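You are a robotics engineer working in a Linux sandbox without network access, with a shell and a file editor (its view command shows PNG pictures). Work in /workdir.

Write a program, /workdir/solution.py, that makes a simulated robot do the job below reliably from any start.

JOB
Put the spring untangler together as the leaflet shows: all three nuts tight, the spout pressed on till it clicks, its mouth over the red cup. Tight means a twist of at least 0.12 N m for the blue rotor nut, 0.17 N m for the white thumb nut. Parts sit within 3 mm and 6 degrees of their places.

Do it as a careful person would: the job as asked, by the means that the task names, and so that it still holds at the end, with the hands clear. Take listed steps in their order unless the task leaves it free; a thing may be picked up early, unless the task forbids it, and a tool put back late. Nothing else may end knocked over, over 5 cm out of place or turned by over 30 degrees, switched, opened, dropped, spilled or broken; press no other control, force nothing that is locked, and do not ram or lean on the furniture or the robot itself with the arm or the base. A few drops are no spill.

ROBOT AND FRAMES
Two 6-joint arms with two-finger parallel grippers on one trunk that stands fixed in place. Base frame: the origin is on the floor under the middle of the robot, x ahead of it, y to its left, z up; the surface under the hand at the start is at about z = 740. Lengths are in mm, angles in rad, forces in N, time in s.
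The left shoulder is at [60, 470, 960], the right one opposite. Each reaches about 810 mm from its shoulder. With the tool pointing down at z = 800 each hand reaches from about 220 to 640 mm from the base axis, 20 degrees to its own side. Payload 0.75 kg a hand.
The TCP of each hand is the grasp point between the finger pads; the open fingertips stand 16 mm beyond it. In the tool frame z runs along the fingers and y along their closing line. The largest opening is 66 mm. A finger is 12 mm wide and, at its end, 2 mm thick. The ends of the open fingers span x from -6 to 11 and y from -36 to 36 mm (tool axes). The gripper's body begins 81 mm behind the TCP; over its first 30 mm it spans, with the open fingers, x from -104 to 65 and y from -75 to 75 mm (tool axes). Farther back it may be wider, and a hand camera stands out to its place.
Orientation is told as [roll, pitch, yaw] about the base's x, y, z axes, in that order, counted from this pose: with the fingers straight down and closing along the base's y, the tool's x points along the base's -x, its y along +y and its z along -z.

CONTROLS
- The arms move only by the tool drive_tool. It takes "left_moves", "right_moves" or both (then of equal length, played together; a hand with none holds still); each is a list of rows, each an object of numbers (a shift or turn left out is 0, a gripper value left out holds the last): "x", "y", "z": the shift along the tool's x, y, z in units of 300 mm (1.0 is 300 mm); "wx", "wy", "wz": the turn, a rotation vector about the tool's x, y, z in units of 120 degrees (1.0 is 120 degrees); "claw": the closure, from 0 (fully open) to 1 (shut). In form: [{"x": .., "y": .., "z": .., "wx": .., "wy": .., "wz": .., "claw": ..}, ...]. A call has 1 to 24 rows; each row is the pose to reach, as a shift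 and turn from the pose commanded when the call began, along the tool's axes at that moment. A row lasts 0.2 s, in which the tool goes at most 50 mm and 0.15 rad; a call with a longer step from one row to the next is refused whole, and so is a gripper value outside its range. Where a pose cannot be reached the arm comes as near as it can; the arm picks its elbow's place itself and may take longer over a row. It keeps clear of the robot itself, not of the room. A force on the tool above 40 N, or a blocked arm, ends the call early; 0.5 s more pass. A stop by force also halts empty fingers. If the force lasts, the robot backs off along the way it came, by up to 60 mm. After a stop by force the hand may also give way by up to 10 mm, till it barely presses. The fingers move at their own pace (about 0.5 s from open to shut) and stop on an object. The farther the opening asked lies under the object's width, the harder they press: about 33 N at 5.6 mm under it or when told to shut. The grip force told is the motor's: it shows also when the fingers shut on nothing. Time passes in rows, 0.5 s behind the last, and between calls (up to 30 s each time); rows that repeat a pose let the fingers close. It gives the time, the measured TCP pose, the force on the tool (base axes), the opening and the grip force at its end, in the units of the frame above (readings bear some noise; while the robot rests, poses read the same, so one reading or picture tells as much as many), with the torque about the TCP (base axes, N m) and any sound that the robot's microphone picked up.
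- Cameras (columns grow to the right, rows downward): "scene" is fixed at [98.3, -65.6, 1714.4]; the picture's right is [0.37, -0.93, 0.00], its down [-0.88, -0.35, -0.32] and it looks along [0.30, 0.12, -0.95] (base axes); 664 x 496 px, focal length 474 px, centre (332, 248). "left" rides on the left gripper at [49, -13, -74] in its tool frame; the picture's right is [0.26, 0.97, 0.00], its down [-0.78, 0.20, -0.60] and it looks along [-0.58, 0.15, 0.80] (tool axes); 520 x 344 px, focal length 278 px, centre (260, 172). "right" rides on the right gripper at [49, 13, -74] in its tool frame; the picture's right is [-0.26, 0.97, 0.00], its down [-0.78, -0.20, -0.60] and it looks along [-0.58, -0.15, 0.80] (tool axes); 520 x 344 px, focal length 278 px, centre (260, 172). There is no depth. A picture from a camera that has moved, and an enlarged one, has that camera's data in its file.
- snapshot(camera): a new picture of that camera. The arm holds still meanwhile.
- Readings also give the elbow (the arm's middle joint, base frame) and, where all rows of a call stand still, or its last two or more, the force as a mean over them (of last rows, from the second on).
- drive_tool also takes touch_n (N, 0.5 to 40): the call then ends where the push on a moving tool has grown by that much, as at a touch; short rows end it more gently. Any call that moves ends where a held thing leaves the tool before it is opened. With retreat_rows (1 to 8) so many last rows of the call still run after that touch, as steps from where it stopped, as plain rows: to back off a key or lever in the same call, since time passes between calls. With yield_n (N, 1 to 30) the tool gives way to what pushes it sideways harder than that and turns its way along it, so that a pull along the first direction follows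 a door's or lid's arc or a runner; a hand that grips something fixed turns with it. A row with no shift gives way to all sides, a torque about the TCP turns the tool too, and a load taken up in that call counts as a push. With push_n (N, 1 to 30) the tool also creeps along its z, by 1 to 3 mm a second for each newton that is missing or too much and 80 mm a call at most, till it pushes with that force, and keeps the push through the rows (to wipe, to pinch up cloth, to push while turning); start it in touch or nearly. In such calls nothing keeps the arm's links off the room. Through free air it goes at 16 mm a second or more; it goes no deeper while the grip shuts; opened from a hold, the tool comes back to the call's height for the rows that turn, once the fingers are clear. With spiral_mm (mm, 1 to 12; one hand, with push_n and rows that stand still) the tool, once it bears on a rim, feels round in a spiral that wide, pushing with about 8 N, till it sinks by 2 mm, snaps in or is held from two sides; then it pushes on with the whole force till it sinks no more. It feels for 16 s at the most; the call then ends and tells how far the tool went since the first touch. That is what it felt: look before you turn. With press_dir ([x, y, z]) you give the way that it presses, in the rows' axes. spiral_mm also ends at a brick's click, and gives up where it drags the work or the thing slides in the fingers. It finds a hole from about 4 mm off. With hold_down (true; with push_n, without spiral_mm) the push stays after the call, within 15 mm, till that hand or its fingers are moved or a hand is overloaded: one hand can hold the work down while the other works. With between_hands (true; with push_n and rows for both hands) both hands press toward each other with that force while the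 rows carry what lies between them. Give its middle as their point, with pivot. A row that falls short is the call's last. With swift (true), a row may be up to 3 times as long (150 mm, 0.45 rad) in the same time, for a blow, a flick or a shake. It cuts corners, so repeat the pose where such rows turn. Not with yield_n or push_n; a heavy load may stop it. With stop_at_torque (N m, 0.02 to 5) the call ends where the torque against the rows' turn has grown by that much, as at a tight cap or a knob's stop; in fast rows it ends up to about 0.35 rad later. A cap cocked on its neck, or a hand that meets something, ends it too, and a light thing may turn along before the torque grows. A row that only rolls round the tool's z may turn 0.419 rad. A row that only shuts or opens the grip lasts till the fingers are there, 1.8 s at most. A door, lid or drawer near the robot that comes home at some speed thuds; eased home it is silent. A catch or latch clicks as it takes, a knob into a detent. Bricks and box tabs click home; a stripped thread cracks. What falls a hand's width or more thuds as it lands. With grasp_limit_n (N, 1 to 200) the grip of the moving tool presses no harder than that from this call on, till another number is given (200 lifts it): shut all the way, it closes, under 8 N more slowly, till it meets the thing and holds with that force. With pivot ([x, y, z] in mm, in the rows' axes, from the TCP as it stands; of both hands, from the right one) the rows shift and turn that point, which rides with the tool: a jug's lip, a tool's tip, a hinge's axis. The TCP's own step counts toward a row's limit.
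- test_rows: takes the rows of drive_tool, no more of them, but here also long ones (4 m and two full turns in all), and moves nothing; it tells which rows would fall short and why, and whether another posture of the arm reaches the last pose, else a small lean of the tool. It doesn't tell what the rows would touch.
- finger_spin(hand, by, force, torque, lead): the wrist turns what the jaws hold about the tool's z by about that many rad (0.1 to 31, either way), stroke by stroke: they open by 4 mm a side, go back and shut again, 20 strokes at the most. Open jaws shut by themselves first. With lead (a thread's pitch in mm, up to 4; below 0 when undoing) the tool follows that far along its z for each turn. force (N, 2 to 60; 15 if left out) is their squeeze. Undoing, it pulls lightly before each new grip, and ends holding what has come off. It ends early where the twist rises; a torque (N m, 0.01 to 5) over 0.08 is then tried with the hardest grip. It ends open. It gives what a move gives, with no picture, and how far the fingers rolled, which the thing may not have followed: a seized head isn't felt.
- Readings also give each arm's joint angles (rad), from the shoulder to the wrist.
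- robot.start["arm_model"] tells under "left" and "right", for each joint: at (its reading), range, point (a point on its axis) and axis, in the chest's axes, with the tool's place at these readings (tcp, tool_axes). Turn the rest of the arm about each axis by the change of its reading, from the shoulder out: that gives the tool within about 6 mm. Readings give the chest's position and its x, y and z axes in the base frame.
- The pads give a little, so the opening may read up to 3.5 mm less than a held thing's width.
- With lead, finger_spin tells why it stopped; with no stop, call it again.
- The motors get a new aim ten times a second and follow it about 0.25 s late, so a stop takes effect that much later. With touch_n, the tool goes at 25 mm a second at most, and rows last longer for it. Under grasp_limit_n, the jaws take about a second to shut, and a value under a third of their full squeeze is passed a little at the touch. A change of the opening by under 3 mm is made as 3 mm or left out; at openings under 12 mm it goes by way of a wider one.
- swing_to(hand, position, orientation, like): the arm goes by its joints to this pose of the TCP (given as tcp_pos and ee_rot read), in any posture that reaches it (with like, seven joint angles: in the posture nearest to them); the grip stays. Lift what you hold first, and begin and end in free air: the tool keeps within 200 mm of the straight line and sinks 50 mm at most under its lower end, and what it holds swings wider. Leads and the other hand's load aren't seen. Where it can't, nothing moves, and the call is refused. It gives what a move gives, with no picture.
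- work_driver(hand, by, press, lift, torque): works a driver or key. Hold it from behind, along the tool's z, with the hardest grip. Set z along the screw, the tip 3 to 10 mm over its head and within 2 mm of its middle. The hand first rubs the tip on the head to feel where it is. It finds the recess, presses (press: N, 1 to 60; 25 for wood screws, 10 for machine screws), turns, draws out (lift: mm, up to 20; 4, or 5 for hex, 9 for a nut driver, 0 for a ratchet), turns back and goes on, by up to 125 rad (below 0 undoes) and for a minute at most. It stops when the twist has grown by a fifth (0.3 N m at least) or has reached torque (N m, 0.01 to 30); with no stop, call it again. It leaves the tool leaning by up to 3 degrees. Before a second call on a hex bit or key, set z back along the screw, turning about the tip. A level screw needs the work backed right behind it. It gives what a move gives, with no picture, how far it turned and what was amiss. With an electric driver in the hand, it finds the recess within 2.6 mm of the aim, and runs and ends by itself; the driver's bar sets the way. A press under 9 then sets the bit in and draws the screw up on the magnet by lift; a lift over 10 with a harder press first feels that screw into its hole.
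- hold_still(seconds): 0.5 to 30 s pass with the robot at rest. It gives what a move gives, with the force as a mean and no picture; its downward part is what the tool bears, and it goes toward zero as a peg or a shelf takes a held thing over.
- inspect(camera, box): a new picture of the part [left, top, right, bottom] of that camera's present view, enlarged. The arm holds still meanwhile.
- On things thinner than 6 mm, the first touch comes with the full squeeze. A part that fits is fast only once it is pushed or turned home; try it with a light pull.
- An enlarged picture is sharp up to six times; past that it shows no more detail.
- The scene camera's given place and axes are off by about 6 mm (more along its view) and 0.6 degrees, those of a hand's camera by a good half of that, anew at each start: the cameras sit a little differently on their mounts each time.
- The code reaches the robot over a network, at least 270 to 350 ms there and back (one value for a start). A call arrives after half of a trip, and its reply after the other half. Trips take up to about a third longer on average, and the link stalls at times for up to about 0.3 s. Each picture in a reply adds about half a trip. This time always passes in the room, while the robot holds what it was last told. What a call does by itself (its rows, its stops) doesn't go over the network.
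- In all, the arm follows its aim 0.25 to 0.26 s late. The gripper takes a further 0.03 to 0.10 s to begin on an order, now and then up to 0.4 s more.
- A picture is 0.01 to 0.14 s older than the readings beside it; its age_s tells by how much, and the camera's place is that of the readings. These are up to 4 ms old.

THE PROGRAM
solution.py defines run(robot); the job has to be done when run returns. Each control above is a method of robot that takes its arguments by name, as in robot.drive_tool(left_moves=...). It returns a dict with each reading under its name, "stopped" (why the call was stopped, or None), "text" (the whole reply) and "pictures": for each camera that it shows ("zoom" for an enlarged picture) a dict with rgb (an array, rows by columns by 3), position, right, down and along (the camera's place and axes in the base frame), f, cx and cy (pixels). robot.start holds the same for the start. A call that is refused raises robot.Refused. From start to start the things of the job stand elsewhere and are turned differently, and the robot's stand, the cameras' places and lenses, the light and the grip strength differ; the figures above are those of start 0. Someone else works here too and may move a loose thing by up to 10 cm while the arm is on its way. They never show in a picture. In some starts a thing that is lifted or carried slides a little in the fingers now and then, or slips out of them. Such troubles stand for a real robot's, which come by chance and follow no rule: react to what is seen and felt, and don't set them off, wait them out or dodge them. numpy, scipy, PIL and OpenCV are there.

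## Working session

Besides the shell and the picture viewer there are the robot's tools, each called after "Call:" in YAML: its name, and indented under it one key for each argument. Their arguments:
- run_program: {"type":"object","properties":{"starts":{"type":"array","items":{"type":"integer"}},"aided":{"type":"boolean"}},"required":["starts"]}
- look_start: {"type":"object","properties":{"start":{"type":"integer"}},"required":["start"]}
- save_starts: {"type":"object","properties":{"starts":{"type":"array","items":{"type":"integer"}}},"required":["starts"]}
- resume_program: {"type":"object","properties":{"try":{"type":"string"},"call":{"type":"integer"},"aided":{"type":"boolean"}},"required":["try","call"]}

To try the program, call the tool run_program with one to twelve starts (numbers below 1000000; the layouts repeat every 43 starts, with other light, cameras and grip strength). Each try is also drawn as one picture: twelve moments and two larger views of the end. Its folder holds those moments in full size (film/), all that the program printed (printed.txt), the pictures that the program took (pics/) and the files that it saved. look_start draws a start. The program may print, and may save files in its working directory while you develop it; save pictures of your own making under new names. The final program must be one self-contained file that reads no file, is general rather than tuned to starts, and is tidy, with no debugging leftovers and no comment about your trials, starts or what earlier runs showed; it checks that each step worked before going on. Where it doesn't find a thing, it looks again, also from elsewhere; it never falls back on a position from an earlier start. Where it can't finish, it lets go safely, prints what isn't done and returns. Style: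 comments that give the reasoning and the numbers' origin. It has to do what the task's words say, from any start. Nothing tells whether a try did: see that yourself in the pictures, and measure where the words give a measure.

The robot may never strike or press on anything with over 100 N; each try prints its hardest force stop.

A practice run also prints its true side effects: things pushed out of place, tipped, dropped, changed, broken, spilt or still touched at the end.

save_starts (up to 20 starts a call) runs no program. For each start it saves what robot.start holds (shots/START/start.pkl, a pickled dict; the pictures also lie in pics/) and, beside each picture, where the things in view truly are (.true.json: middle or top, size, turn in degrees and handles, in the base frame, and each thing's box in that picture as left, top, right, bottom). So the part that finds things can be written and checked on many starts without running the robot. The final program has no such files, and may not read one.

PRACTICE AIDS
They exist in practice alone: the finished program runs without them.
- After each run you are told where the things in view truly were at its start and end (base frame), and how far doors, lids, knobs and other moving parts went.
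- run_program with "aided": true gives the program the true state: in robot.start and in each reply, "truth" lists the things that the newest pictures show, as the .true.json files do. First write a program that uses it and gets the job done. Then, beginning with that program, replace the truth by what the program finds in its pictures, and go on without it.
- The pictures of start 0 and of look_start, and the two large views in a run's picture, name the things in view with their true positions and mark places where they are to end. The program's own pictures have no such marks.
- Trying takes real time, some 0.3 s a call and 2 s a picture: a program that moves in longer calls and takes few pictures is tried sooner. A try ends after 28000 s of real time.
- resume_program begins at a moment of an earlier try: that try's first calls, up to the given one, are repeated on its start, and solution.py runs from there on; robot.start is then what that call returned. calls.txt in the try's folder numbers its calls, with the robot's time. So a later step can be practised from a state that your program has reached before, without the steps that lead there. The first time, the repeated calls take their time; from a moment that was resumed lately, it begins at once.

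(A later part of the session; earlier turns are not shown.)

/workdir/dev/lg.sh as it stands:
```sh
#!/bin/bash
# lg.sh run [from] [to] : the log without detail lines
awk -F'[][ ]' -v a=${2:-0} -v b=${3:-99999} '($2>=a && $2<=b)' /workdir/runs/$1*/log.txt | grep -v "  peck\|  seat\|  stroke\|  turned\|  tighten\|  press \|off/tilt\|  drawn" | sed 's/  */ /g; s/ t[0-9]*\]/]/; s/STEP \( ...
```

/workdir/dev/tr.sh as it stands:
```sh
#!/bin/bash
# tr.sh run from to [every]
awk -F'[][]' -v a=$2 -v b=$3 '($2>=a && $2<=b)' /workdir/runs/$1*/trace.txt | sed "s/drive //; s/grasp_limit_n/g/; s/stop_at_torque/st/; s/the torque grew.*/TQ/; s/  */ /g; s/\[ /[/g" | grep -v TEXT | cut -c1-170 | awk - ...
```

Call:
run_program:
  starts: [0,1,2,3,6,7,10,11,13,14,15,17]

```text
start 0: the program ran to its end; ended at 1533 s after 865 calls; force stops 0; side effects: none; picture: runs/030_start0/film.png
truly, at the start (base frame, mm): untangler base middle [524.0, 96.0, 823.0], turned -78.0 degrees; orange rotor middle [344.0, 165.0, 748.0], turned -96.0 degrees; clear drum middle [529.0, 267.0, 775.0], turned 87.0 degrees; black drum lid middle [361.0, 293.0, 751.0], turned 110.0 degrees; red catch cup middle [317.0, -103.0, 764.0], turned 17.0 degrees; yellow funnel middle [387.0, 12.0, 766.0], turned -35.0 degrees; blue rotor nut middle [615.0, 233.0, 747.0], turned -130.0 degrees; white thumb nut middle [286.0, 21.0, 747.0], turned -151.0 degrees; white thumb nut middle [512.0, -190.0, 747.0], turned 43.0 degrees; grey outlet spout middle [511.0, -187.0, 749.0], turned -150.0 degrees; brass thumb nut middle [463.0, -233.0, 747.0], turned -90.0 degrees; peg board middle [535.0, -101.0, 759.0], turned -90.0 degrees; ram bar middle [400.0, -290.0, 747.0], turned -90.0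 degrees; steel lever middle [330.0, -293.0, 754.0], turned -180.0 degrees; red spacer middle [523.0, -235.0, 750.0], turned -90.0 degrees; brass thumb nut middle [463.0, -293.0, 747.0], turned -90.0 degrees
truly, at the end (base frame, mm): untangler base middle [458.0, 136.0, 823.0], turned -73.0 degrees; orange rotor middle [448.0, 168.0, 829.0], turned 3.0 degrees; clear drum middle [447.0, 169.0, 847.0], turned 13.0 degrees; black drum lid middle [448.0, 168.0, 893.0], turned -73.0 degrees; red catch cup middle [476.0, 80.0, 836.0], turned 34.0 degrees; yellow funnel middle [443.0, 185.0, 913.0], turned -31.0 degrees; blue rotor nut middle [448.0, 168.0, 844.0], turned 50.0 degrees; white thumb nut middle [497.0, 184.0, 897.0], turned 37.0 degrees; white thumb nut middle [398.0, 153.0, 897.0], turned 45.0 degrees; grey outlet spout middle [465.0, 114.0, 907.0], turned -73.0 degrees; black ball knob middle [330.0, -440.0, 753.0], turned -90.0 degrees; steel lever middle [330.0, -293.0, 754.0], turned -180.0 degrees; brass die middle [400.0, -440.0, 751.0], turned -90.0 degrees; ram bar middle [400.0, -290.0, 747.0], turned -90.0 degrees; blue bridge middle [383.0, -610.0, 765.0], turned -90.0 degrees; brass thumb nut middle [463.0, -293.0, 747.0], turned -90.0 degrees
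[865 t1533] END at step 14 of 14

start 1: the program ran to its end; ended at 2093 s after 1307 calls; force stops 0; side effects: none; picture: runs/030_start1/film.png
truly, at the start (base frame, mm): untangler base middle [509.0, 28.0, 823.0], turned -103.0 degrees; orange rotor middle [313.0, 43.0, 748.0], turned 139.0 degrees; clear drum middle [512.0, 197.0, 775.0], turned -76.0 degrees; black drum lid middle [321.0, 164.0, 751.0], turned 96.0 degrees; red catch cup middle [393.0, -166.0, 764.0], turned -169.0 degrees; yellow funnel middle [576.0, -138.0, 766.0], turned 179.0 degrees; blue rotor nut middle [394.0, 42.0, 747.0], turned -60.0 degrees; white thumb nut middle [231.0, -199.0, 747.0], turned 34.0 degrees; white thumb nut middle [332.0, -125.0, 747.0], turned -126.0 degrees; grey outlet spout middle [293.0, -50.0, 749.0], turned 37.0 degrees; brass thumb nut middle [413.0, -283.0, 747.0], turned -90.0 degrees; ram bar middle [350.0, -340.0, 747.0], turned -90.0 degrees; peg board middle [509.0, -160.0, 759.0], turned -76.0 degrees; steel lever middle [280.0, -343.0, 754.0], turned 180.0 degrees; red spacer middle [473.0, -285.0, 750.0], turned -90.0 degrees; brass thumb nut middle [413.0, -343.0, 747.0], turned -90.0 degrees
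truly, at the end (base frame, mm): untangler base middle [444.0, 144.0, 823.0], turned -78.0 degrees; orange rotor middle [437.0, 177.0, 829.0], turned 175.0 degrees; clear drum middle [436.0, 177.0, 847.0], turned 93.0 degrees; black drum lid middle [437.0, 177.0, 893.0], turned -78.0 degrees; red catch cup middle [457.0, 88.0, 836.0], turned 110.0 degrees; yellow funnel middle [433.0, 195.0, 913.0], turned -108.0 degrees; blue rotor nut middle [437.0, 177.0, 844.0], turned -17.0 degrees; white thumb nut middle [386.0, 166.0, 897.0], turned 150.0 degrees; white thumb nut middle [487.0, 188.0, 897.0], turned 29.0 degrees; grey outlet spout middle [448.0, 122.0, 907.0], turned -79.0 degrees; steel lever middle [280.0, -343.0, 754.0], turned 180.0 degrees; black ball knob middle [280.0, -490.0, 753.0], turned -90.0 degrees; ram bar middle [350.0, -340.0, 747.0], turned -90.0 degrees; brass die middle [350.0, -490.0, 751.0], turned -90.0 degrees; brass thumb nut middle [413.0, -343.0, 747.0], turned -90.0 degrees; brass thumb nut middle [413.0, -283.0, 747.0], turned -90.0 degrees
[1307 t2093] END at step 14 of 14

start 2: the program ran to its end; ended at 1687 s after 917 calls; force stops 0; side effects: none; picture: runs/030_start2/film.png
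truly, at the start (base frame, mm): untangler base middle [490.0, 34.0, 823.0], turned -91.0 degrees; orange rotor middle [289.0, 127.0, 748.0], turned 12.0 degrees; clear drum middle [507.0, 246.0, 775.0], turned 150.0 degrees; black drum lid middle [352.0, 228.0, 751.0], turned -90.0 degrees; red catch cup middle [302.0, -169.0, 764.0], turned 17.0 degrees; yellow funnel middle [353.0, -55.0, 766.0], turned -4.0 degrees; blue rotor nut middle [224.0, 192.0, 747.0], turned -94.0 degrees; white thumb nut middle [262.0, -32.0, 747.0], turned 68.0 degrees; white thumb nut middle [341.0, 60.0, 747.0], turned 144.0 degrees; grey outlet spout middle [426.0, -189.0, 756.0], turned -112.0 degrees; peg board middle [484.0, -179.0, 759.0], turned -105.0 degrees; brass thumb nut middle [413.0, -283.0, 747.0], turned -90.0 degrees; red spacer middle [473.0, -285.0, 750.0], turned -90.0 degrees; ram bar middle [350.0, -340.0, 747.0], turned -90.0 degrees; return spring middle [530.0, -285.0, 762.0], turned -90.0 degrees; brass thumb nut middle [413.0, -343.0, 747.0], turned -90.0 degrees
truly, at the end (base frame, mm): untangler base middle [405.0, 123.0, 823.0], turned -73.0 degrees; orange rotor middle [395.0, 156.0, 829.0], turned 105.0 degrees; clear drum middle [396.0, 156.0, 847.0], turned -85.0 degrees; black drum lid middle [395.0, 155.0, 893.0], turned -73.0 degrees; red catch cup middle [422.0, 68.0, 836.0], turned -101.0 degrees; yellow funnel middle [391.0, 172.0, 913.0], turned -2.0 degrees; white thumb nut middle [346.0, 141.0, 897.0], turned 143.0 degrees; white thumb nut middle [445.0, 171.0, 897.0], turned 48.0 degrees; grey outlet spout middle [412.0, 102.0, 907.0], turned -73.0 degrees; steel lever middle [280.0, -343.0, 754.0], turned -180.0 degrees; black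 ball knob middle [280.0, -490.0, 753.0], turned -90.0 degrees; ram bar middle [350.0, -340.0, 747.0], turned -90.0 degrees; brass die middle [350.0, -490.0, 751.0], turned -90.0 degrees; brass thumb nut middle [413.0, -343.0, 747.0], turned -90.0 degrees; brass thumb nut middle [413.0, -283.0, 747.0], turned -90.0 degrees; red spacer middle [473.0, -340.0, 750.0], turned -90.0 degrees
[917 t1687] END at step 14 of 14

start 3: the program ran to its end; ended at 1904 s after 1091 calls; force stops 0; side effects: none; picture: runs/030_start3/film.png
truly, at the start (base frame, mm): untangler base middle [548.0, -30.0, 823.0], turned -77.0 degrees; orange rotor middle [383.0, 46.0, 748.0], turned -52.0 degrees; clear drum middle [591.0, 152.0, 775.0], turned -38.0 degrees; black drum lid middle [408.0, 200.0, 751.0], turned -145.0 degrees; red catch cup middle [382.0, -255.0, 764.0], turned 0.0 degrees; yellow funnel middle [357.0, -46.0, 766.0], turned -4.0 degrees; blue rotor nut middle [427.0, -74.0, 747.0], turned -57.0 degrees; white thumb nut middle [354.0, -182.0, 747.0], turned 20.0 degrees; white thumb nut middle [402.0, -175.0, 747.0], turned 119.0 degrees; grey outlet spout middle [351.0, 54.0, 758.0], turned 167.0 degrees; brass thumb nut middle [463.0, -333.0, 747.0], turned -90.0 degrees; peg board middle [535.0, -201.0, 759.0], turned -90.0 degrees; ram bar middle [400.0, -390.0, 747.0], turned -90.0 degrees; steel lever middle [330.0, -393.0, 754.0], turned 180.0 degrees; red spacer middle [523.0, -335.0, 750.0], turned -90.0 degrees; brass thumb nut middle [463.0, -393.0, 747.0], turned -90.0 degrees
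truly, at the end (base frame, mm): untangler base middle [480.0, 130.0, 823.0], turned -50.0 degrees; orange rotor middle [459.0, 156.0, 829.0], turned -154.0 degrees; clear drum middle [458.0, 156.0, 847.0], turned 125.0 degrees; black drum lid middle [459.0, 157.0, 893.0], turned -50.0 degrees; red catch cup middle [518.0, 87.0, 836.0], turned 146.0 degrees; yellow funnel middle [447.0, 170.0, 913.0], turned 21.0 degrees; blue rotor nut middle [459.0, 156.0, 844.0], turned -109.0 degrees; white thumb nut middle [498.0, 190.0, 897.0], turned 27.0 degrees; white thumb nut middle [419.0, 123.0, 897.0], turned -125.0 degrees; grey outlet spout middle [495.0, 114.0, 907.0], turned -50.0 degrees; steel lever middle [330.0, -393.0, 754.0], turned 180.0 degrees; black ball knob middle [330.0, -540.0, 753.0], turned -90.0 degrees; ram bar middle [400.0, -390.0, 747.0], turned -90.0 degrees; brass die middle [400.0, -540.0, 751.0], turned -90.0 degrees; brass thumb nut middle [463.0, -393.0, 747.0], turned -90.0 degrees; brass thumb nut middle [463.0, -333.0, 747.0], turned -90.0 degrees
[1091 t1904] END at step 14 of 14

start 6: the program ran to its end; ended at 1964 s after 1148 calls; force stops 0; side effects: none; picture: runs/030_start6/film.png
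truly, at the start (base frame, mm): untangler base middle [521.0, 75.0, 823.0], turned 59.0 degrees; orange rotor middle [344.0, 157.0, 748.0], turned -86.0 degrees; clear drum middle [568.0, 254.0, 775.0], turned -173.0 degrees; black drum lid middle [399.0, 289.0, 751.0], turned -97.0 degrees; red catch cup middle [374.0, -76.0, 764.0], turned -176.0 degrees; yellow funnel middle [587.0, -126.0, 778.0], turned 87.0 degrees; blue rotor nut middle [276.0, 206.0, 747.0], turned -175.0 degrees; white thumb nut middle [432.0, -140.0, 747.0], turned 63.0 degrees; white thumb nut middle [527.0, -183.0, 747.0], turned -86.0 degrees; grey outlet spout middle [316.0, 58.0, 749.0], turned 22.0 degrees; brass thumb nut middle [463.0, -233.0, 747.0], turned -90.0 degrees; steel lever middle [330.0, -293.0, 754.0], turned -180.0 degrees; ram bar middle [400.0, -290.0, 747.0], turned -90.0 degrees; peg board middle [535.0, -101.0, 759.0], turned -90.0 degrees; brass thumb nut middle [463.0, -293.0, 747.0], turned -90.0 degrees; red spacer middle [523.0, -235.0, 750.0], turned -90.0 degrees
truly, at the end (base frame, mm): untangler base middle [381.0, 184.0, 823.0], turned 70.0 degrees; orange rotor middle [369.0, 151.0, 829.0], turned -95.0 degrees; clear drum middle [369.0, 152.0, 847.0], turned -123.0 degrees; black drum lid middle [370.0, 152.0, 893.0], turned 70.0 degrees; red catch cup middle [402.0, 238.0, 836.0], turned -165.0 degrees; yellow funnel middle [364.0, 136.0, 913.0], turned -8.0 degrees; blue rotor nut middle [370.0, 152.0, 844.0], turned 107.0 degrees; white thumb nut middle [321.0, 169.0, 897.0], turned -115.0 degrees; white thumb nut middle [418.0, 134.0, 897.0], turned 69.0 degrees; grey outlet spout middle [389.0, 205.0, 907.0], turned 70.0 degrees; black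 ball knob middle [330.0, -440.0, 753.0], turned -90.0 degrees; steel lever middle [330.0, -293.0, 754.0], turned -180.0 degrees; brass die middle [400.0, -440.0, 751.0], turned -90.0 degrees; ram bar middle [400.0, -290.0, 747.0], turned -90.0 degrees; blue bridge middle [383.0, -610.0, 765.0], turned -90.0 degrees; brass thumb nut middle [463.0, -293.0, 747.0], turned -90.0 degrees
[1148 t1964] END at step 14 of 14

start 7: the program ran to its end; ended at 1775 s after 1017 calls; force stops 0; side effects: none; picture: runs/030_start7/film.png
truly, at the start (base frame, mm): untangler base middle [502.0, -8.0, 823.0], turned 117.0 degrees; orange rotor middle [350.0, 72.0, 748.0], turned -98.0 degrees; clear drum middle [555.0, 177.0, 775.0], turned -109.0 degrees; black drum lid middle [405.0, 175.0, 751.0], turned -90.0 degrees; red catch cup middle [403.0, -179.0, 764.0], turned 0.0 degrees; yellow funnel middle [322.0, -178.0, 766.0], turned -117.0 degrees; blue rotor nut middle [341.0, 245.0, 747.0], turned 87.0 degrees; white thumb nut middle [298.0, -41.0, 747.0], turned -73.0 degrees; white thumb nut middle [372.0, -30.0, 747.0], turned 110.0 degrees; grey outlet spout middle [574.0, -252.0, 757.0], turned -17.0 degrees; peg board middle [551.0, -198.0, 759.0], turned -78.0 degrees; brass thumb nut middle [463.0, -333.0, 747.0], turned -90.0 degrees; ram bar middle [400.0, -390.0, 747.0], turned -90.0 degrees; red spacer middle [523.0, -335.0, 750.0], turned -90.0 degrees; steel lever middle [330.0, -393.0, 754.0], turned -180.0 degrees; brass thumb nut middle [463.0, -393.0, 747.0], turned -90.0 degrees
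truly, at the end (base frame, mm): untangler base middle [388.0, 131.0, 823.0], turned 118.0 degrees; clear drum middle [404.0, 102.0, 847.0], turned -126.0 degrees; black drum lid middle [404.0, 101.0, 893.0], turned 118.0 degrees; red catch cup middle [361.0, 183.0, 836.0], turned 71.0 degrees; yellow funnel middle [413.0, 85.0, 913.0], turned -91.0 degrees; white thumb nut middle [358.0, 77.0, 897.0], turned -35.0 degrees; white thumb nut middle [450.0, 126.0, 897.0], turned -12.0 degrees; grey outlet spout middle [378.0, 151.0, 907.0], turned 117.0 degrees; steel lever middle [330.0, -393.0, 754.0], turned -180.0 degrees; black ball knob middle [330.0, -540.0, 753.0], turned -90.0 degrees; ram bar middle [400.0, -390.0, 747.0], turned -90.0 degrees; brass die middle [400.0, -540.0, 751.0], turned -90.0 degrees; brass thumb nut middle [463.0, -393.0, 747.0], turned -90.0 degrees; brass thumb nut middle [463.0, -333.0, 747.0], turned -90.0 degrees; red spacer middle [523.0, -390.0, 750.0], turned -90.0 degrees
[1017 t1774] END at step 14 of 14

start 10: the program ran to its end; ended at 1965 s after 1087 calls; force stops 0; side effects: none; picture: runs/030_start10/film.png
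truly, at the start (base frame, mm): untangler base middle [504.0, -11.0, 823.0], turned -94.0 degrees; orange rotor middle [307.0, 34.0, 748.0], turned -47.0 degrees; clear drum middle [535.0, 146.0, 775.0], turned -92.0 degrees; black drum lid middle [411.0, 195.0, 751.0], turned -99.0 degrees; red catch cup middle [293.0, -233.0, 764.0], turned 109.0 degrees; yellow funnel middle [473.0, -211.0, 766.0], turned -155.0 degrees; blue rotor nut middle [386.0, 96.0, 747.0], turned 151.0 degrees; white thumb nut middle [394.0, -181.0, 747.0], turned -141.0 degrees; white thumb nut middle [571.0, -292.0, 747.0], turned 153.0 degrees; grey outlet spout middle [354.0, -86.0, 749.0], turned 131.0 degrees; brass thumb nut middle [463.0, -333.0, 747.0], turned -90.0 degrees; steel lever middle [330.0, -393.0, 754.0], turned 180.0 degrees; peg board middle [548.0, -178.0, 759.0], turned -96.0 degrees; ram bar middle [400.0, -390.0, 747.0], turned -90.0 degrees; red spacer middle [523.0, -335.0, 750.0], turned -90.0 degrees; brass thumb nut middle [463.0, -393.0, 747.0], turned -90.0 degrees
truly, at the end (base frame, mm): untangler base middle [365.0, 34.0, 823.0], turned -72.0 degrees; clear drum middle [355.0, 66.0, 847.0], turned -149.0 degrees; black drum lid middle [354.0, 67.0, 893.0], turned -72.0 degrees; red catch cup middle [383.0, -20.0, 836.0], turned 127.0 degrees; yellow funnel middle [348.0, 83.0, 913.0], turned -138.0 degrees; white thumb nut middle [404.0, 83.0, 897.0], turned -143.0 degrees; white thumb nut middle [305.0, 51.0, 897.0], turned 63.0 degrees; grey outlet spout middle [371.0, 13.0, 907.0], turned -73.0 degrees; steel lever middle [330.0, -393.0, 754.0], turned 180.0 degrees; black ball knob middle [330.0, -540.0, 753.0], turned -90.0 degrees; ram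 bar middle [400.0, -390.0, 747.0], turned -90.0 degrees; brass die middle [400.0, -540.0, 751.0], turned -90.0 degrees; brass thumb nut middle [463.0, -393.0, 747.0], turned -90.0 degrees; brass thumb nut middle [463.0, -333.0, 747.0], turned -90.0 degrees; red spacer middle [523.0, -390.0, 750.0], turned -90.0 degrees
[1087 t1965] END at step 14 of 14

start 11: the program ran to its end; ended at 1922 s after 1034 calls; force stops 0; side effects: none; picture: runs/030_start11/film.png
truly, at the start (base frame, mm): untangler base middle [480.0, -1.0, 823.0], turned 89.0 degrees; orange rotor middle [354.0, -66.0, 748.0], turned -76.0 degrees; clear drum middle [499.0, 172.0, 775.0], turned -143.0 degrees; black drum lid middle [284.0, 118.0, 751.0], turned 11.0 degrees; red catch cup middle [262.0, -205.0, 764.0], turned -34.0 degrees; yellow funnel middle [620.0, -189.0, 758.0], turned 140.0 degrees; blue rotor nut middle [363.0, -154.0, 747.0], turned -127.0 degrees; white thumb nut middle [379.0, 58.0, 747.0], turned 134.0 degrees; white thumb nut middle [348.0, -204.0, 747.0], turned 160.0 degrees; grey outlet spout middle [334.0, -48.0, 758.0], turned -17.0 degrees; peg board middle [528.0, -194.0, 759.0], turned -73.0 degrees; brass thumb nut middle [413.0, -383.0, 747.0], turned -90.0 degrees; red spacer middle [473.0, -385.0, 750.0], turned -90.0 degrees; ram bar middle [350.0, -440.0, 747.0], turned -90.0 degrees
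truly, at the end (base frame, mm): untangler base middle [357.0, -63.0, 823.0], turned 77.0 degrees; orange rotor middle [349.0, -96.0, 829.0], turned -161.0 degrees; clear drum middle [349.0, -96.0, 847.0], turned 129.0 degrees; black drum lid middle [349.0, -96.0, 893.0], turned 77.0 degrees; red catch cup middle [371.0, -6.0, 836.0], turned 44.0 degrees; yellow funnel middle [345.0, -113.0, 913.0], turned -176.0 degrees; blue rotor nut middle [349.0, -96.0, 844.0], turned 116.0 degrees; white thumb nut middle [400.0, -108.0, 897.0], turned -166.0 degrees; white thumb nut middle [299.0, -84.0, 897.0], turned -172.0 degrees; grey outlet spout middle [363.0, -41.0, 907.0], turned 76.0 degrees; steel lever middle [280.0, -443.0, 754.0], turned 180.0 degrees; ram bar middle [350.0, -440.0, 747.0], turned -90.0 degrees; brass thumb nut middle [413.0, -383.0, 747.0], turned -90.0 degrees; brass thumb nut middle [413.0, -443.0, 747.0], turned -90.0 degrees; black ball knob middle [280.0, -590.0, 753.0], turned -90.0 degrees; brass die middle [350.0, -590.0, 751.0], turned -90.0 degrees
[1034 t1922] END at step 14 of 14

start 13: the program ran to its end; ended at 1997 s after 1112 calls; force stops 0; side effects: none; picture: runs/030_start13/film.png
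truly, at the start (base frame, mm): untangler base middle [555.0, -11.0, 823.0], turned -111.0 degrees; orange rotor middle [454.0, 166.0, 748.0], turned 0.0 degrees; clear drum middle [572.0, 186.0, 775.0], turned -91.0 degrees; black drum lid middle [351.0, 156.0, 751.0], turned -14.0 degrees; red catch cup middle [423.0, -275.0, 764.0], turned 98.0 degrees; yellow funnel middle [329.0, -212.0, 766.0], turned -162.0 degrees; blue rotor nut middle [411.0, -4.0, 747.0], turned 45.0 degrees; white thumb nut middle [412.0, -65.0, 747.0], turned 120.0 degrees; white thumb nut middle [366.0, -215.0, 747.0], turned 115.0 degrees; grey outlet spout middle [347.0, -76.0, 749.0], turned -18.0 degrees; peg board middle [535.0, -201.0, 759.0], turned -90.0 degrees; brass thumb nut middle [463.0, -333.0, 747.0], turned -90.0 degrees; ram bar middle [400.0, -390.0, 747.0], turned -90.0 degrees; steel lever middle [330.0, -393.0, 754.0], turned -180.0 degrees; red spacer middle [523.0, -335.0, 750.0], turned -90.0 degrees; brass thumb nut middle [463.0, -393.0, 747.0], turned -90.0 degrees
truly, at the end (base frame, mm): untangler base middle [489.0, 140.0, 823.0], turned -60.0 degrees; clear drum middle [472.0, 170.0, 847.0], turned -32.0 degrees; black drum lid middle [472.0, 170.0, 893.0], turned -60.0 degrees; red catch cup middle [518.0, 90.0, 836.0], turned -126.0 degrees; yellow funnel middle [464.0, 186.0, 913.0], turned -146.0 degrees; white thumb nut middle [518.0, 196.0, 897.0], turned 65.0 degrees; white thumb nut middle [427.0, 144.0, 897.0], turned 95.0 degrees; grey outlet spout middle [500.0, 121.0, 907.0], turned -61.0 degrees; steel lever middle [330.0, -393.0, 754.0], turned -180.0 degrees; black ball knob middle [330.0, -540.0, 753.0], turned -90.0 degrees;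 ram bar middle [400.0, -390.0, 747.0], turned -90.0 degrees; brass die middle [400.0, -540.0, 751.0], turned -90.0 degrees; brass thumb nut middle [463.0, -393.0, 747.0], turned -90.0 degrees; brass thumb nut middle [463.0, -333.0, 747.0], turned -90.0 degrees; red spacer middle [523.0, -390.0, 750.0], turned -90.0 degrees
[1112 t1997] END at step 14 of 14

start 14: the program ran to its end; ended at 1854 s after 1112 calls; force stops 0; side effects: none; picture: runs/030_start14/film.png
truly, at the start (base frame, mm): untangler base middle [523.0, 12.0, 823.0], turned -3.0 degrees; orange rotor middle [342.0, -2.0, 748.0], turned -71.0 degrees; clear drum middle [545.0, 153.0, 775.0], turned -149.0 degrees; black drum lid middle [407.0, 170.0, 751.0], turned -90.0 degrees; red catch cup middle [409.0, -255.0, 764.0], turned 86.0 degrees; yellow funnel middle [356.0, -145.0, 766.0], turned 32.0 degrees; blue rotor nut middle [305.0, 88.0, 747.0], turned -39.0 degrees; white thumb nut middle [273.0, -230.0, 747.0], turned 120.0 degrees; white thumb nut middle [362.0, 77.0, 747.0], turned 87.0 degrees; grey outlet spout middle [543.0, -199.0, 753.0], turned 50.0 degrees; peg board middle [487.0, -146.0, 759.0], turned -107.0 degrees; brass thumb nut middle [463.0, -333.0, 747.0], turned -90.0 degrees; ram bar middle [400.0, -390.0, 747.0], turned -90.0 degrees; red spacer middle [523.0, -335.0, 750.0], turned -90.0 degrees; steel lever middle [330.0, -393.0, 754.0], turned 180.0 degrees; brass thumb nut middle [463.0, -393.0, 747.0], turned -90.0 degrees
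truly, at the end (base frame, mm): untangler base middle [456.0, 169.0, 823.0], turned -6.0 degrees; orange rotor middle [423.0, 172.0, 829.0], turned -172.0 degrees; clear drum middle [421.0, 172.0, 847.0], turned 173.0 degrees; black drum lid middle [423.0, 172.0, 893.0], turned -6.0 degrees; red catch cup middle [514.0, 163.0, 836.0], turned 138.0 degrees; yellow funnel middle [405.0, 174.0, 913.0], turned 56.0 degrees; white thumb nut middle [417.0, 120.0, 897.0], turned -11.0 degrees; white thumb nut middle [427.0, 224.0, 897.0], turned -93.0 degrees; grey outlet spout middle [479.0, 168.0, 907.0], turned -4.0 degrees; steel lever middle [330.0, -393.0, 754.0], turned 180.0 degrees; black ball knob middle [330.0, -540.0, 753.0], turned -90.0 degrees; ram bar middle [400.0, -390.0, 747.0], turned -90.0 degrees; brass die middle [400.0, -540.0, 751.0], turned -90.0 degrees; brass thumb nut middle [463.0, -393.0, 747.0], turned -90.0 degrees; brass thumb nut middle [463.0, -333.0, 747.0], turned -90.0 degrees; red spacer middle [523.0, -390.0, 750.0], turned -90.0 degrees
[1112 t1854] END at step 14 of 14

start 15: the program ran to its end; ended at 2154 s after 1248 calls; force stops 0; side effects: none; picture: runs/030_start15/film.png
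truly, at the start (base frame, mm): untangler base middle [460.0, -64.0, 823.0], turned -90.0 degrees; orange rotor middle [287.0, 30.0, 748.0], turned -30.0 degrees; clear drum middle [547.0, 110.0, 775.0], turned -67.0 degrees; black drum lid middle [389.0, 140.0, 751.0], turned -95.0 degrees; red catch cup middle [325.0, -61.0, 764.0], turned 45.0 degrees; yellow funnel middle [335.0, -184.0, 766.0], turned 66.0 degrees; blue rotor nut middle [581.0, -104.0, 747.0], turned 126.0 degrees; white thumb nut middle [258.0, -216.0, 747.0], turned 104.0 degrees; white thumb nut middle [232.0, -295.0, 747.0], turned -98.0 degrees; grey outlet spout middle [427.0, -201.0, 749.0], turned -137.0 degrees; return spring middle [530.0, -385.0, 762.0], turned -90.0 degrees; red spacer middle [473.0, -385.0, 750.0], turned -90.0 degrees; return spring middle [530.0, -440.0, 762.0], turned -90.0 degrees; brass thumb nut middle [413.0, -383.0, 747.0], turned -90.0 degrees; red spacer middle [473.0, -440.0, 750.0], turned -90.0 degrees; brass thumb nut middle [413.0, -443.0, 747.0], turned -90.0 degrees
truly, at the end (base frame, mm): untangler base middle [425.0, 115.0, 823.0], turned -50.0 degrees; clear drum middle [402.0, 141.0, 847.0], turned -117.0 degrees; red catch cup middle [462.0, 72.0, 840.0], turned 23.0 degrees; yellow funnel middle [335.0, -184.0, 766.0], turned 66.0 degrees; grey outlet spout middle [427.0, -201.0, 749.0], turned -137.0 degrees; steel lever middle [280.0, -443.0, 754.0], turned 180.0 degrees; ram bar middle [350.0, -440.0, 747.0], turned -90.0 degrees; brass thumb nut middle [413.0, -383.0, 747.0], turned -90.0 degrees; brass thumb nut middle [413.0, -443.0, 747.0], turned -90.0 degrees; black ball knob middle [280.0, -590.0, 753.0], turned -90.0 degrees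; brass die middle [350.0, -590.0, 751.0], turned -90.0 degrees; red spacer middle [473.0, -385.0, 750.0], turned -90.0 degrees; red spacer middle [473.0, -440.0, 750.0], turned -90.0 degrees; return spring middle [530.0, -385.0, 762.0], turned -90.0 degrees; return spring middle [530.0, -440.0, 762.0], turned -90.0 degrees; peg board middle [485.0, -251.0, 759.0], turned -90.0 degrees
[1248 t2154] END at step 10 of 14

start 17: the program ran to its end; ended at 1540 s after 882 calls; force stops 0; side effects: none; picture: runs/030_start17/film.png
truly, at the start (base frame, mm): untangler base middle [483.0, 49.0, 823.0], turned 81.0 degrees; orange rotor middle [309.0, 105.0, 748.0], turned 123.0 degrees; clear drum middle [529.0, 255.0, 775.0], turned -22.0 degrees; black drum lid middle [359.0, 237.0, 751.0], turned -98.0 degrees; red catch cup middle [367.0, -75.0, 764.0], turned 90.0 degrees; yellow funnel middle [270.0, -165.0, 766.0], turned 135.0 degrees; blue rotor nut middle [351.0, -170.0, 747.0], turned 177.0 degrees; white thumb nut middle [353.0, -2.0, 747.0], turned -60.0 degrees; white thumb nut middle [238.0, 100.0, 747.0], turned 75.0 degrees; grey outlet spout middle [559.0, -198.0, 755.0], turned -117.0 degrees; leaflet middle [738.0, 66.0, 873.0], turned -95.0 degrees; brass thumb nut middle [413.0, -283.0, 747.0], turned -90.0 degrees; peg board middle [493.0, -169.0, 759.0], turned -77.0 degrees; steel lever middle [280.0, -343.0, 754.0], turned 180.0 degrees; ram bar middle [350.0, -340.0, 747.0], turned -90.0 degrees; red spacer middle [473.0, -285.0, 750.0], turned -90.0 degrees
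truly, at the end (base frame, mm): untangler base middle [394.0, 179.0, 823.0], turned 102.0 degrees; orange rotor middle [401.0, 146.0, 829.0], turned 132.0 degrees; clear drum middle [402.0, 146.0, 847.0], turned 21.0 degrees; black drum lid middle [402.0, 146.0, 893.0], turned 102.0 degrees; red catch cup middle [383.0, 235.0, 836.0], turned 104.0 degrees; yellow funnel middle [406.0, 129.0, 913.0], turned 178.0 degrees; white thumb nut middle [452.0, 157.0, 897.0], turned -112.0 degrees; white thumb nut middle [351.0, 135.0, 897.0], turned -101.0 degrees; grey outlet spout middle [389.0, 201.0, 907.0], turned 103.0 degrees; steel lever middle [280.0, -343.0, 754.0], turned 180.0 degrees; black ball knob middle [280.0, -490.0, 753.0], turned -90.0 degrees; ram bar middle [350.0, -340.0, 747.0], turned -90.0 degrees; brass die middle [350.0, -490.0, 751.0], turned -90.0 degrees; brass thumb nut middle [413.0, -343.0, 747.0], turned -90.0 degrees; brass thumb nut middle [413.0, -283.0, 747.0], turned -90.0 degrees; red spacer middle [473.0, -340.0, 750.0], turned -90.0 degrees
[882 t1540] END at step 14 of 14
```

```bash
cd /workdir && for s in 0 1 2 3 6 7 10 11 13 14 15 17; do echo "== $s"; dev/lg.sh 030_start$s/ | sed 's/\[[0-9]*\] S[0-9]* //g; s/calibrated on.*deviations//' | cut -c1-1100; done
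```

```text
== 0

== 1

== 2

== 3

== 6

== 7

== 10

== 11

== 13

== 14

== 15

== 17
awk: fatal: cannot open file `/workdir/runs/030_start0/*/log.txt' for reading: No such file or directory
awk: fatal: cannot open file `/workdir/runs/030_start1/*/log.txt' for reading: No such file or directory
awk: fatal: cannot open file `/workdir/runs/030_start2/*/log.txt' for reading: No such file or directory
awk: fatal: cannot open file `/workdir/runs/030_start3/*/log.txt' for reading: No such file or directory
awk: fatal: cannot open file `/workdir/runs/030_start6/*/log.txt' for reading: No such file or directory
awk: fatal: cannot open file `/workdir/runs/030_start7/*/log.txt' for reading: No such file or directory
awk: fatal: cannot open file `/workdir/runs/030_start10/*/log.txt' for reading: No such file or directory
awk: fatal: cannot open file `/workdir/runs/030_start11/*/log.txt' for reading: No such file or directory
awk: fatal: cannot open file `/workdir/runs/030_start13/*/log.txt' for reading: No such file or directory
awk: fatal: cannot open file `/workdir/runs/030_start14/*/log.txt' for reading: No such file or directory
awk: fatal: cannot open file `/workdir/runs/030_start15/*/log.txt' for reading: No such file or directory
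awk: fatal: cannot open file `/workdir/runs/030_start17/*/log.txt' for reading: No such file or directory
```

```bash
cd /workdir && sed -i 's#/workdir/runs/$1\*/#/workdir/runs/$1/#' dev/lg.sh dev/tr.sh && cat > dev/all.sh <<'EOF'
#!/bin/bash
# all.sh run : short logs of all its starts
for d in $(ls -d /workdir/runs/$1_start* | sort -t t -k3 -n); do n=$(basename $d); echo -n "== ${n#*start}: "; /workdir/dev/lg.sh $n | sed 's/\[[0-9]*\] S[0-9]* //g; s/\[[0-9]*\] calibrated on.*deviations//; s/\[[0-9]*\] moving/mv/g; s/drawing base by/drag/g; s/passing spout to/pass/g; s/\.//g' | cut -c1-${2:-900}; done
EOF
chmod +x dev/all.sh; dev/all.sh 030
```

```text
== 0:  mv drum l [169] drag [-60 37] mm l mv blue nut l mv white nut r [774] pass left hand [865] END at step 14 of 14 
== 1:  mv blue nut l mv drum l mv lid l [212] drag [-87 110] mm l [426] blue nut doesn't go on mv white nut r mv white nut r [1169] pass left hand mv funnel r [1307] END at step 14 of 14 
== 2:  mv lid l mv white nut l [193] drag [-89 81] mm l mv spout r [814] pass left hand [917] END at step 14 of 14 
== 3:  mv drum l mv lid l [198] drag [-78 162] mm l [241] drag [-19 6] mm l mv spout l mv blue nut r mv white nut r mv white nut r mv spout l [980] pass left hand [1091] END at step 14 of 14 
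== 6:  mv rotor l mv lid l [187] drag [-79 92] mm l [229] no hand can get at rotor [264] no hand can get at rotor mv rotor l mv blue nut l mv white nut r mv white nut r [968] pass left hand [1039] right arm was stopped: stopped in row 6 (right hand): held thing left tool; commanded pose is now measured one [1041] funnel has slipped out of fingers [1072] right arm was stopped: stopped in row 7 (right hand): held thing left tool; commanded pose is now measured one [1075] funnel has slipped out of fingers [1148] END at step 14 of 14 
== 7:  mv rotor l mv lid l [187] lid has slipped out of fingers mv lid l [245] drag [-99 137] mm l mv cup r [832] right arm was stopped: stopped in row 11 (right hand): held thing left tool; commanded pose is now measured one [834] cup has slipped out of fingers [909] pass left hand [1017] END at step 14 of 14 
== 10:  mv blue nut l mv drum l mv rotor l mv blue nut l mv spout r [276] drag [-132 48] mm l [315] drag [-15 14] mm l mv white nut r mv white nut r [938] pass left hand [1087] END at step 14 of 14 
== 11:  mv spout r mv rotor r mv blue nut r mv white nut l mv spout l [276] drag [-111 -67] mm r mv white nut r [901] pass right hand mv funnel r [1034] END at step 14 of 14 
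== 13:  mv rotor l mv blue nut r mv lid r [213] lid has slipped out of fingers mv drum l mv lid l [296] drag [-125 156] mm l mv white nut r mv funnel r mv white nut r [1014] pass left hand [1112] END at step 14 of 14 
== 14:  mv drum l mv lid l mv white nut l [234] drag [-76 141] mm l mv white nut r mv cup r mv spout r [957] pass left hand [1112] END at step 14 of 14 
== 15:  mv lid r [199] drag [-68 156] mm l [249] rotor isn't where it was mv blue nut r mv lid r mv white nut r mv white nut r [954] cup doesn't sit right mv cup l [990] cup isn't where it was [1038] no hand can get at cup [1177] cup is nowhere to be seen [1212] no hand can get at cup mv cup l [1247] cup isn't where it was [1248] END at step 10 of 14 
== 17:  mv lid l [165] drag [-62 126] mm l [194] drag [-34 63] mm l mv rotor l mv blue nut r [778] pass left hand [882] END at step 14 of 14 
```

```bash
cd /workdir && awk -F'[][ ]' '$2>=905 && $2<=1040' runs/030_start15/log.txt | cut -c1-170; dev/tr.sh 030_start15 926 960 | cut -c1-150
```

```text
[942 t1692]   peck 0 [-3.78  3.71  1.26]
[947 t1698]   seat cup 0.6471654245185621 1.0 136 [-0.59  1.16  2.31  4.16  3.05  0.01]
[950 t1704]   seat cup 0.9424402198889191 0.933485746383667 242 [-2.05  5.26  2.92  9.22  6.43  0.  ]
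[954 t1712]   seat cup 0.9153465267620091 1.0 246 [-1.92  1.63 -0.55  9.12  6.34 -0.  ]
[954 t1712]   the cup doesn't sit right
[985 t1747]   moving the cup with the left hand
[990 t1765]   the cup isn't where it was
[1038 t1826]   no hand can get at the cup
[926] l 1 [455.1 79.8 861.1] F [7.7 -6.4 -1.2] M [0. -0.2 0.01] o 47.5 10.2 
[927] l 1 [455.8 78.5 861.2] F [7.6 -5.7 -2.2] M [0.16 0.11 -0.05] o 47.5 10.3 
[928] l 1 [455.4 78.3 861.5] F [0.9 0.2 -3.9] M [-0.1 -0.17 0. ] o 47.5 10.4 
[929] l 1 [455.1 76.9 863.7] F [6.6 -6. -2.5] M [0.1 0.18 0.01] o 47.5 10.3 
[930] l 1 [456.5 78.6 864. ] F [4.4 -2.8 -3.3] M [-0.11 -0.01 0.04] o 47.5 10.5 
[931] l 1 [455.8 77.7 864.3] F [1.8 -2.4 -2.6] M [0.04 -0.06 -0.04] o 47.5 10.8 
[932] l 1 [456.1 77.7 864.6] F [4.4 -4.6 -2.9] M [0.13 0.19 -0.07] o 47.5 10.2 
[933] l 1 [456.3 77.7 865.1] F [3.6 -2.5 -2.4] M [-0.01 0.01 -0.01] o 47.5 10.7 
[934] l 1 [456.3 77.6 865.4] F [6.6 -5.5 -2.4] M [0.05 0.08 0.01] o 47.5 10.0 
[935] l 1 [455.9 77.9 865.4] F [3.5 -3.7 -3. ] M [-0.08 -0.22 0.04] o 47.5 10.0 
[935] home False 10
[936] l 2 [454.6 78.4 861.2] F [-4.2 3.4 2.5] M [-0.12 0. 0.01] o 47.5 10.2 
[937] l 2 [455. 78.3 860.5] F [-2.2 1.8 3.6] M [0.1 0.2 -0.04] o 47.5 10.1 
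[938] l 2 [455.9 77.6 859.6] F [-4.6 4.2 5.3] M [-0.01 -0.27 0.09] o 47.5 9.9 
[939] l 2 [456.4 76.7 859.1] F [-4.1 3.2 6.7] M [-0.14 -0.31 0.05] o 47.5 9.9 
[940] l 4 [456.5 76.8 857.3] F [0.5 -0.3 10.7] M [-0.07 -0.01 0.03] o 47.5 10.4 
[941] l 3 [456.1 77.1 854.5] F [6.9 -5.9 10.7] M [0.18 -0.04 -0.06] o 47.5 10.7 
[942] fit cup left f475 e0.82 p1.00 n189 [-4.38 4.63 6.31] [7.58 7.61 0.02] [456.85 76.58 816.14] 0.1s
[942] # peck 0 [-3.78 3.71 1.26]
[943] l 2 [451.7 81.6 842.3] F [1.5 -1.6 1.6] M [-0.03 0.07 0.04] o 61.5 0.0 {'g': 200} 
[944] l 6 [445.8 86.3 849.9] F [6.1 -7.8 -3.7] M [-0.06 -0.11 0.11] o 61.5 0.0 
[945] l 5 [442.4 95. 875.7] F [8.1 -7.2 -3.2] M [-0.16 -0.14 0.02] o 61.5 0.0 
[946] fit base left f278 e0.61 p0.47 n798 [0. 0. -0.22] [-0.2 0.11 -0.11] [399.14 141.7 739.78] 0.1s
[947] fit cup left f631 e0.65 p1.00 n136 [-0.56 1.15 2.98] [4.11 3.08 0.01] [458.62 72.67 814.98] 0.1s
[947] # seat cup 0.6471654245185621 1.0 136 [-0.59 1.16 2.31 4.16 3.05 0.01]
[948] l 13 [324.5 57.2 976.3] F [3.6 -7.8 -0.4] M [0.12 0.05 0.09] o 61.5 0.2 
[949] fit base left f448 e0.60 p0.80 n1077 [-0.59 -0.22 0.03] [-0.08 0.06 0.21] [398.82 141.97 740.03] 0.2s
[950] fit cup left f1210 e0.94 p0.93 n242 [-3.24 4.53 4.41] [9.25 6.42 -0. ] [457.03 77.31 816.41] 0.1s
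[950] # seat cup 0.9424402198889191 0.933485746383667 242 [-2.05 5.26 2.92 9.22 6.43 0. ]
[951] l 24 [459.8 149.4 962.5] F [-9.5 4.9 -2.9] M [-0.04 -0.23 0.07] o 61.5 0.1 
[952] l 1 [461.3 150.1 962.1] F [-9.9 5.5 -2.3] M [-0.03 -0.2 0.06] o 61.5 0.0 
[953] fit base left f580 e0.56 p0.96 n600 [-0.16 0.47 -0.06] [-0.02 0.02 -0.23] [399.17 142.42 739.94] 0.2s
[954] fit cup left f932 e0.92 p1.00 n246 [-3.05 4.17 3.66] [9.1 6.34 0. ] [457.12 77.12 815.66] 0.1s
[954] # seat cup 0.9153465267620091 1.0 246 [-1.92 1.63 -0.55 9.12 6.34 -0. ]
[954] # the cup doesn't sit right
[955] l 13 [249.7 400. 1100.3] F [4.4 -1.6 2.4] M [-0.12 -0.14 -0.05] o 61.5 0.1 
[956] fit base scene f3739 e0.28 p0.26 n1524 [-0.16 0.06 -0.33] [0.06 -0.03 0.07] [399.13 142.59 739.67] 0.2s
[957] fit cup scene f4071 e0.50 p0.31 n232 [-1.4 2.52 1.6 ] [-0.33 -0.01 0. ] [456.95 76.84 816.43] 0.3s
[958] fit spout scene f4071 e0.74 p1.00 n180 [0.21 0.4 -0.09] [-0.65 -0.17 -0.72] [452.16 -197.49 759.22] 0.1s
[959] fit funnel scene f4071 e0.90 p0.95 n314 [-0.05 -0.01 0.06] [0.05 0.06 -0. ] [331.24 -182.75 740.06] 0.1s
```

```bash
cd /workdir && dev/tr.sh 030_start15 900 925 | cut -c1-150; ls runs/030_start15/fits | awk -F_ '$1>=900 && $1<=960' | tr '\n' ' '; cat dev/sh.py | head -20
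```

```text
[900] l 6 [317.8 -53.8 773.8] F [-4.2 7.6 1.9] M [0.16 0.14 0.01] o 60.8 0.1 
[901] l 1 [317.8 -54.1 773.9] F [2.6 -5.9 -1.9] M [0.09 -0.05 -0.03] o 60.8 0.0 
[902] l 2 [317.3 -54. 775.4] F [4.6 -9.1 -3.4] M [0.12 0.03 -0.01] o 60.8 0.1 
[903] l 1 [317. -55. 777.7] F [3.2 -5.2 -5.2] M [-0.16 -0.14 -0.04] o 60.8 0.1 
[904] l 1 [317.4 -57.1 780.1] F [5.1 -10. -3.3] M [0.26 0.04 -0.01] o 60.8 0.1 
[905] l 1 [317.4 -56.3 780.3] F [-0.1 0. -3.8] M [-0.24 -0.01 0.03] o 60.8 0.2 
[906] l 1 [318.1 -57.7 781.4] F [3.9 -7.9 -3.3] M [0.11 0.11 0.02] o 60.8 0.1 
[907] l 1 [318.2 -57.8 781.7] F [3.6 -7.3 -2.2] M [0.16 0.1 0. ] o 60.8 0.0 
[908] l 1 [319.7 -60. 788. ] F [0.1 1.4 -3.7] M [-0.2 -0.08 -0.03] o 60.8 0.0 
[909] l 1 [322.5 -59.5 788.3] F [3.6 -7.9 -2. ] M [0. 0.07 0.01] o 60.8 0.1 
[910] l 1 [320.9 -58.8 787.2] F [4. -8.1 -4. ] M [-0.12 -0.08 0. ] o 60.8 0.1 
[911] l 1 [317.3 -59.5 785.7] F [5.1 -10.2 -2.7] M [0.24 0.02 -0.02] o 60.8 0.1 
[912] l 1 [317.6 -56.3 784.8] F [4.6 -9.1 -2.8] M [-0.18 -0.04 -0.01] o 60.8 0.1 
[913] l 1 [317.2 -57.8 785.3] F [3.7 -6.8 -2.4] M [0.24 0.02 0. ] o 60.8 0.0 
[913] home True 13
[914] l 2 [316.4 -58.7 785. ] F [0.9 -1.8 0.2] M [-0.13 -0.15 0. ] o 47.2 9.9 {'g': 12} 
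[915] l 5 [316.4 -56.5 788.8] F [-0.7 1.1 -2.9] M [-0.23 -0.06 -0.02] o 47.2 9.0 
[916] l 7 [314.3 -53.7 791.3] F [2. -5.4 -4.2] M [-0.06 -0.02 0.02] o 47.2 9.6 
[917] l 7 [315.5 -55.3 808.4] F [0.2 -2.2 -4.3] M [-0.14 -0.15 -0.01] o 47.2 9.8 
[918] fit cup left f477 e0.95 p1.00 n233 [0.4 0.31 0.84] [-0.01 -0.11 0. ] [319.96 -58.42 764.19] 0.1s
[919] l 24 [368.4 -16.8 925. ] F [8.4 -13.6 0.5] M [0.24 0.04 0. ] o 47.2 9.8 
[920] l 24 [424.4 40.5 926.3] F [8.7 -10.1 0.1] M [0.13 0.02 -0.04] o 47.2 10.4 
[921] l 19 [455.9 83.3 870.4] F [0.4 -0.7 2.5] M [0.11 0.15 -0.02] o 47.2 10.2 
[922] fit base left f278 e0.63 p0.21 n517 [0.33 -0.24 -0.18] [-0.03 0.08 -0.17] [399.07 141.56 739.82] 0.2s
[923] fit cup left f477 e0.90 p1.00 n233 [0.2 0.11 0.14] [-0.2 -0.12 -0. ] [458.57 78.21 825.3 ] 0.1s
[924] l 4 [456.4 80.7 861.8] F [-0.1 -0.5 7.9] M [0.23 -0.04 0. ] o 47.5 11.3 
[925] fit base left f278 e0.62 p0.23 n584 [-0.27 0.06 -0.06] [-0.04 -0.02 0.07] [399.09 141.71 739.94] 0.2s
0918_cup.jpg 0922_base.jpg 0923_cup.jpg 0925_base.jpg 0942_cup.jpg 0946_base.jpg 0947_cup.jpg 0949_base.jpg 0950_cup.jpg 0953_base.jpg 0954_cup.jpg 0956_base.jpg 0957_cup.jpg 0958_spout.jpg 0959_funnel.jpg import sys,glob,cv2,numpy as np
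# usage: sh.py run cols scale pattern... 
run=sorted(glob.glob('/workdir/runs/%s*'%sys.argv[1]))[-1]; c=int(sys.argv[2]); k=float(sys.argv[3]); fs=[]
for p in sys.argv[4:]: fs+=sorted(glob.glob(run+'/'+p))
ims=[cv2.resize(cv2.imread(f),None,fx=k,fy=k,interpolation=cv2.INTER_AREA) for f in fs]
h=max(i.shape[0] for i in ims); w=max(i.shape[1] for i in ims); M=np.zeros((h*((len(ims)+c-1)//c),w*c,3),np.uint8)
for j,(i,f) in enumerate(zip(ims,fs)):
    cv2.putText(i,f.split('/')[-1][:-4],(3,12),0,.45,(0,255,255)); M[(j//c)*h:(j//c)*h+i.shape[0],(j%c)*w:(j%c)*w+i.shape[1]]=i
cv2.imwrite('/workdir/pics/a.png',M); print(len(fs),M.shape)
```

```bash
cd /workdir && python3 dev/sh.py 030_start15 3 0.8 'fits/0918*' 'fits/0922*' 'fits/0925*' 'fits/0942*' 'fits/0950*' 'fits/0954*'; dev/tr.sh 030_start15 889 900 | cut -c1-150
```

```text
6 (550, 1248, 3)
[890] fit cup left f646 e0.98 p1.00 n191 [0.96 -3.1 0.39] [-0.02 0.04 -0. ] [321.79 -62.45 740.39] 0.2s
[891] l 2 [313. -47.6 835.5] F [-3.4 6.6 1.4] M [-0.16 -0.12 -0.07] o 60.8 0.0 
[892] l 5 [314.4 -52.6 795.2] F [-2. 5.2 2.9] M [0.22 0.02 -0.02] o 60.8 0.0 
[893] l 2 [311.5 -50.8 793.3] F [3.4 -6. -2.8] M [-0.19 -0.14 -0.03] o 60.8 0.0 
[894] l 2 [312.5 -49.5 795.9] F [2.7 -4.6 -5.3] M [-0.25 -0.03 0.03] o 60.8 0.1 
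[895] l 1 [312.8 -51.4 800.4] F [4.7 -11.4 -3.6] M [0.25 0.01 -0.01] o 60.8 0.0 
[896] l 1 [313.2 -52.6 802.2] F [-0.2 -1.1 -3. ] M [-0.04 -0.06 -0.03] o 60.8 0.0 
[897] l 1 [313.3 -52.7 802.5] F [-1.2 0.2 -2. ] M [0.05 -0.01 -0.04] o 60.8 0.0 
[898] l 1 [313.3 -53. 802.6] F [0. 1. -2.4] M [0.06 0. 0. ] o 60.8 0.0 
[898] home True 6
[899] fit cup left f592 e0.97 p1.00 n191 [0.16 0.06 0.11] [0. 0.14 0. ] [321.93 -62.39 740.16] 0.1s
[900] l 6 [317.8 -53.8 773.8] F [-4.2 7.6 1.9] M [0.16 0.14 0.01] o 60.8 0.1 
```

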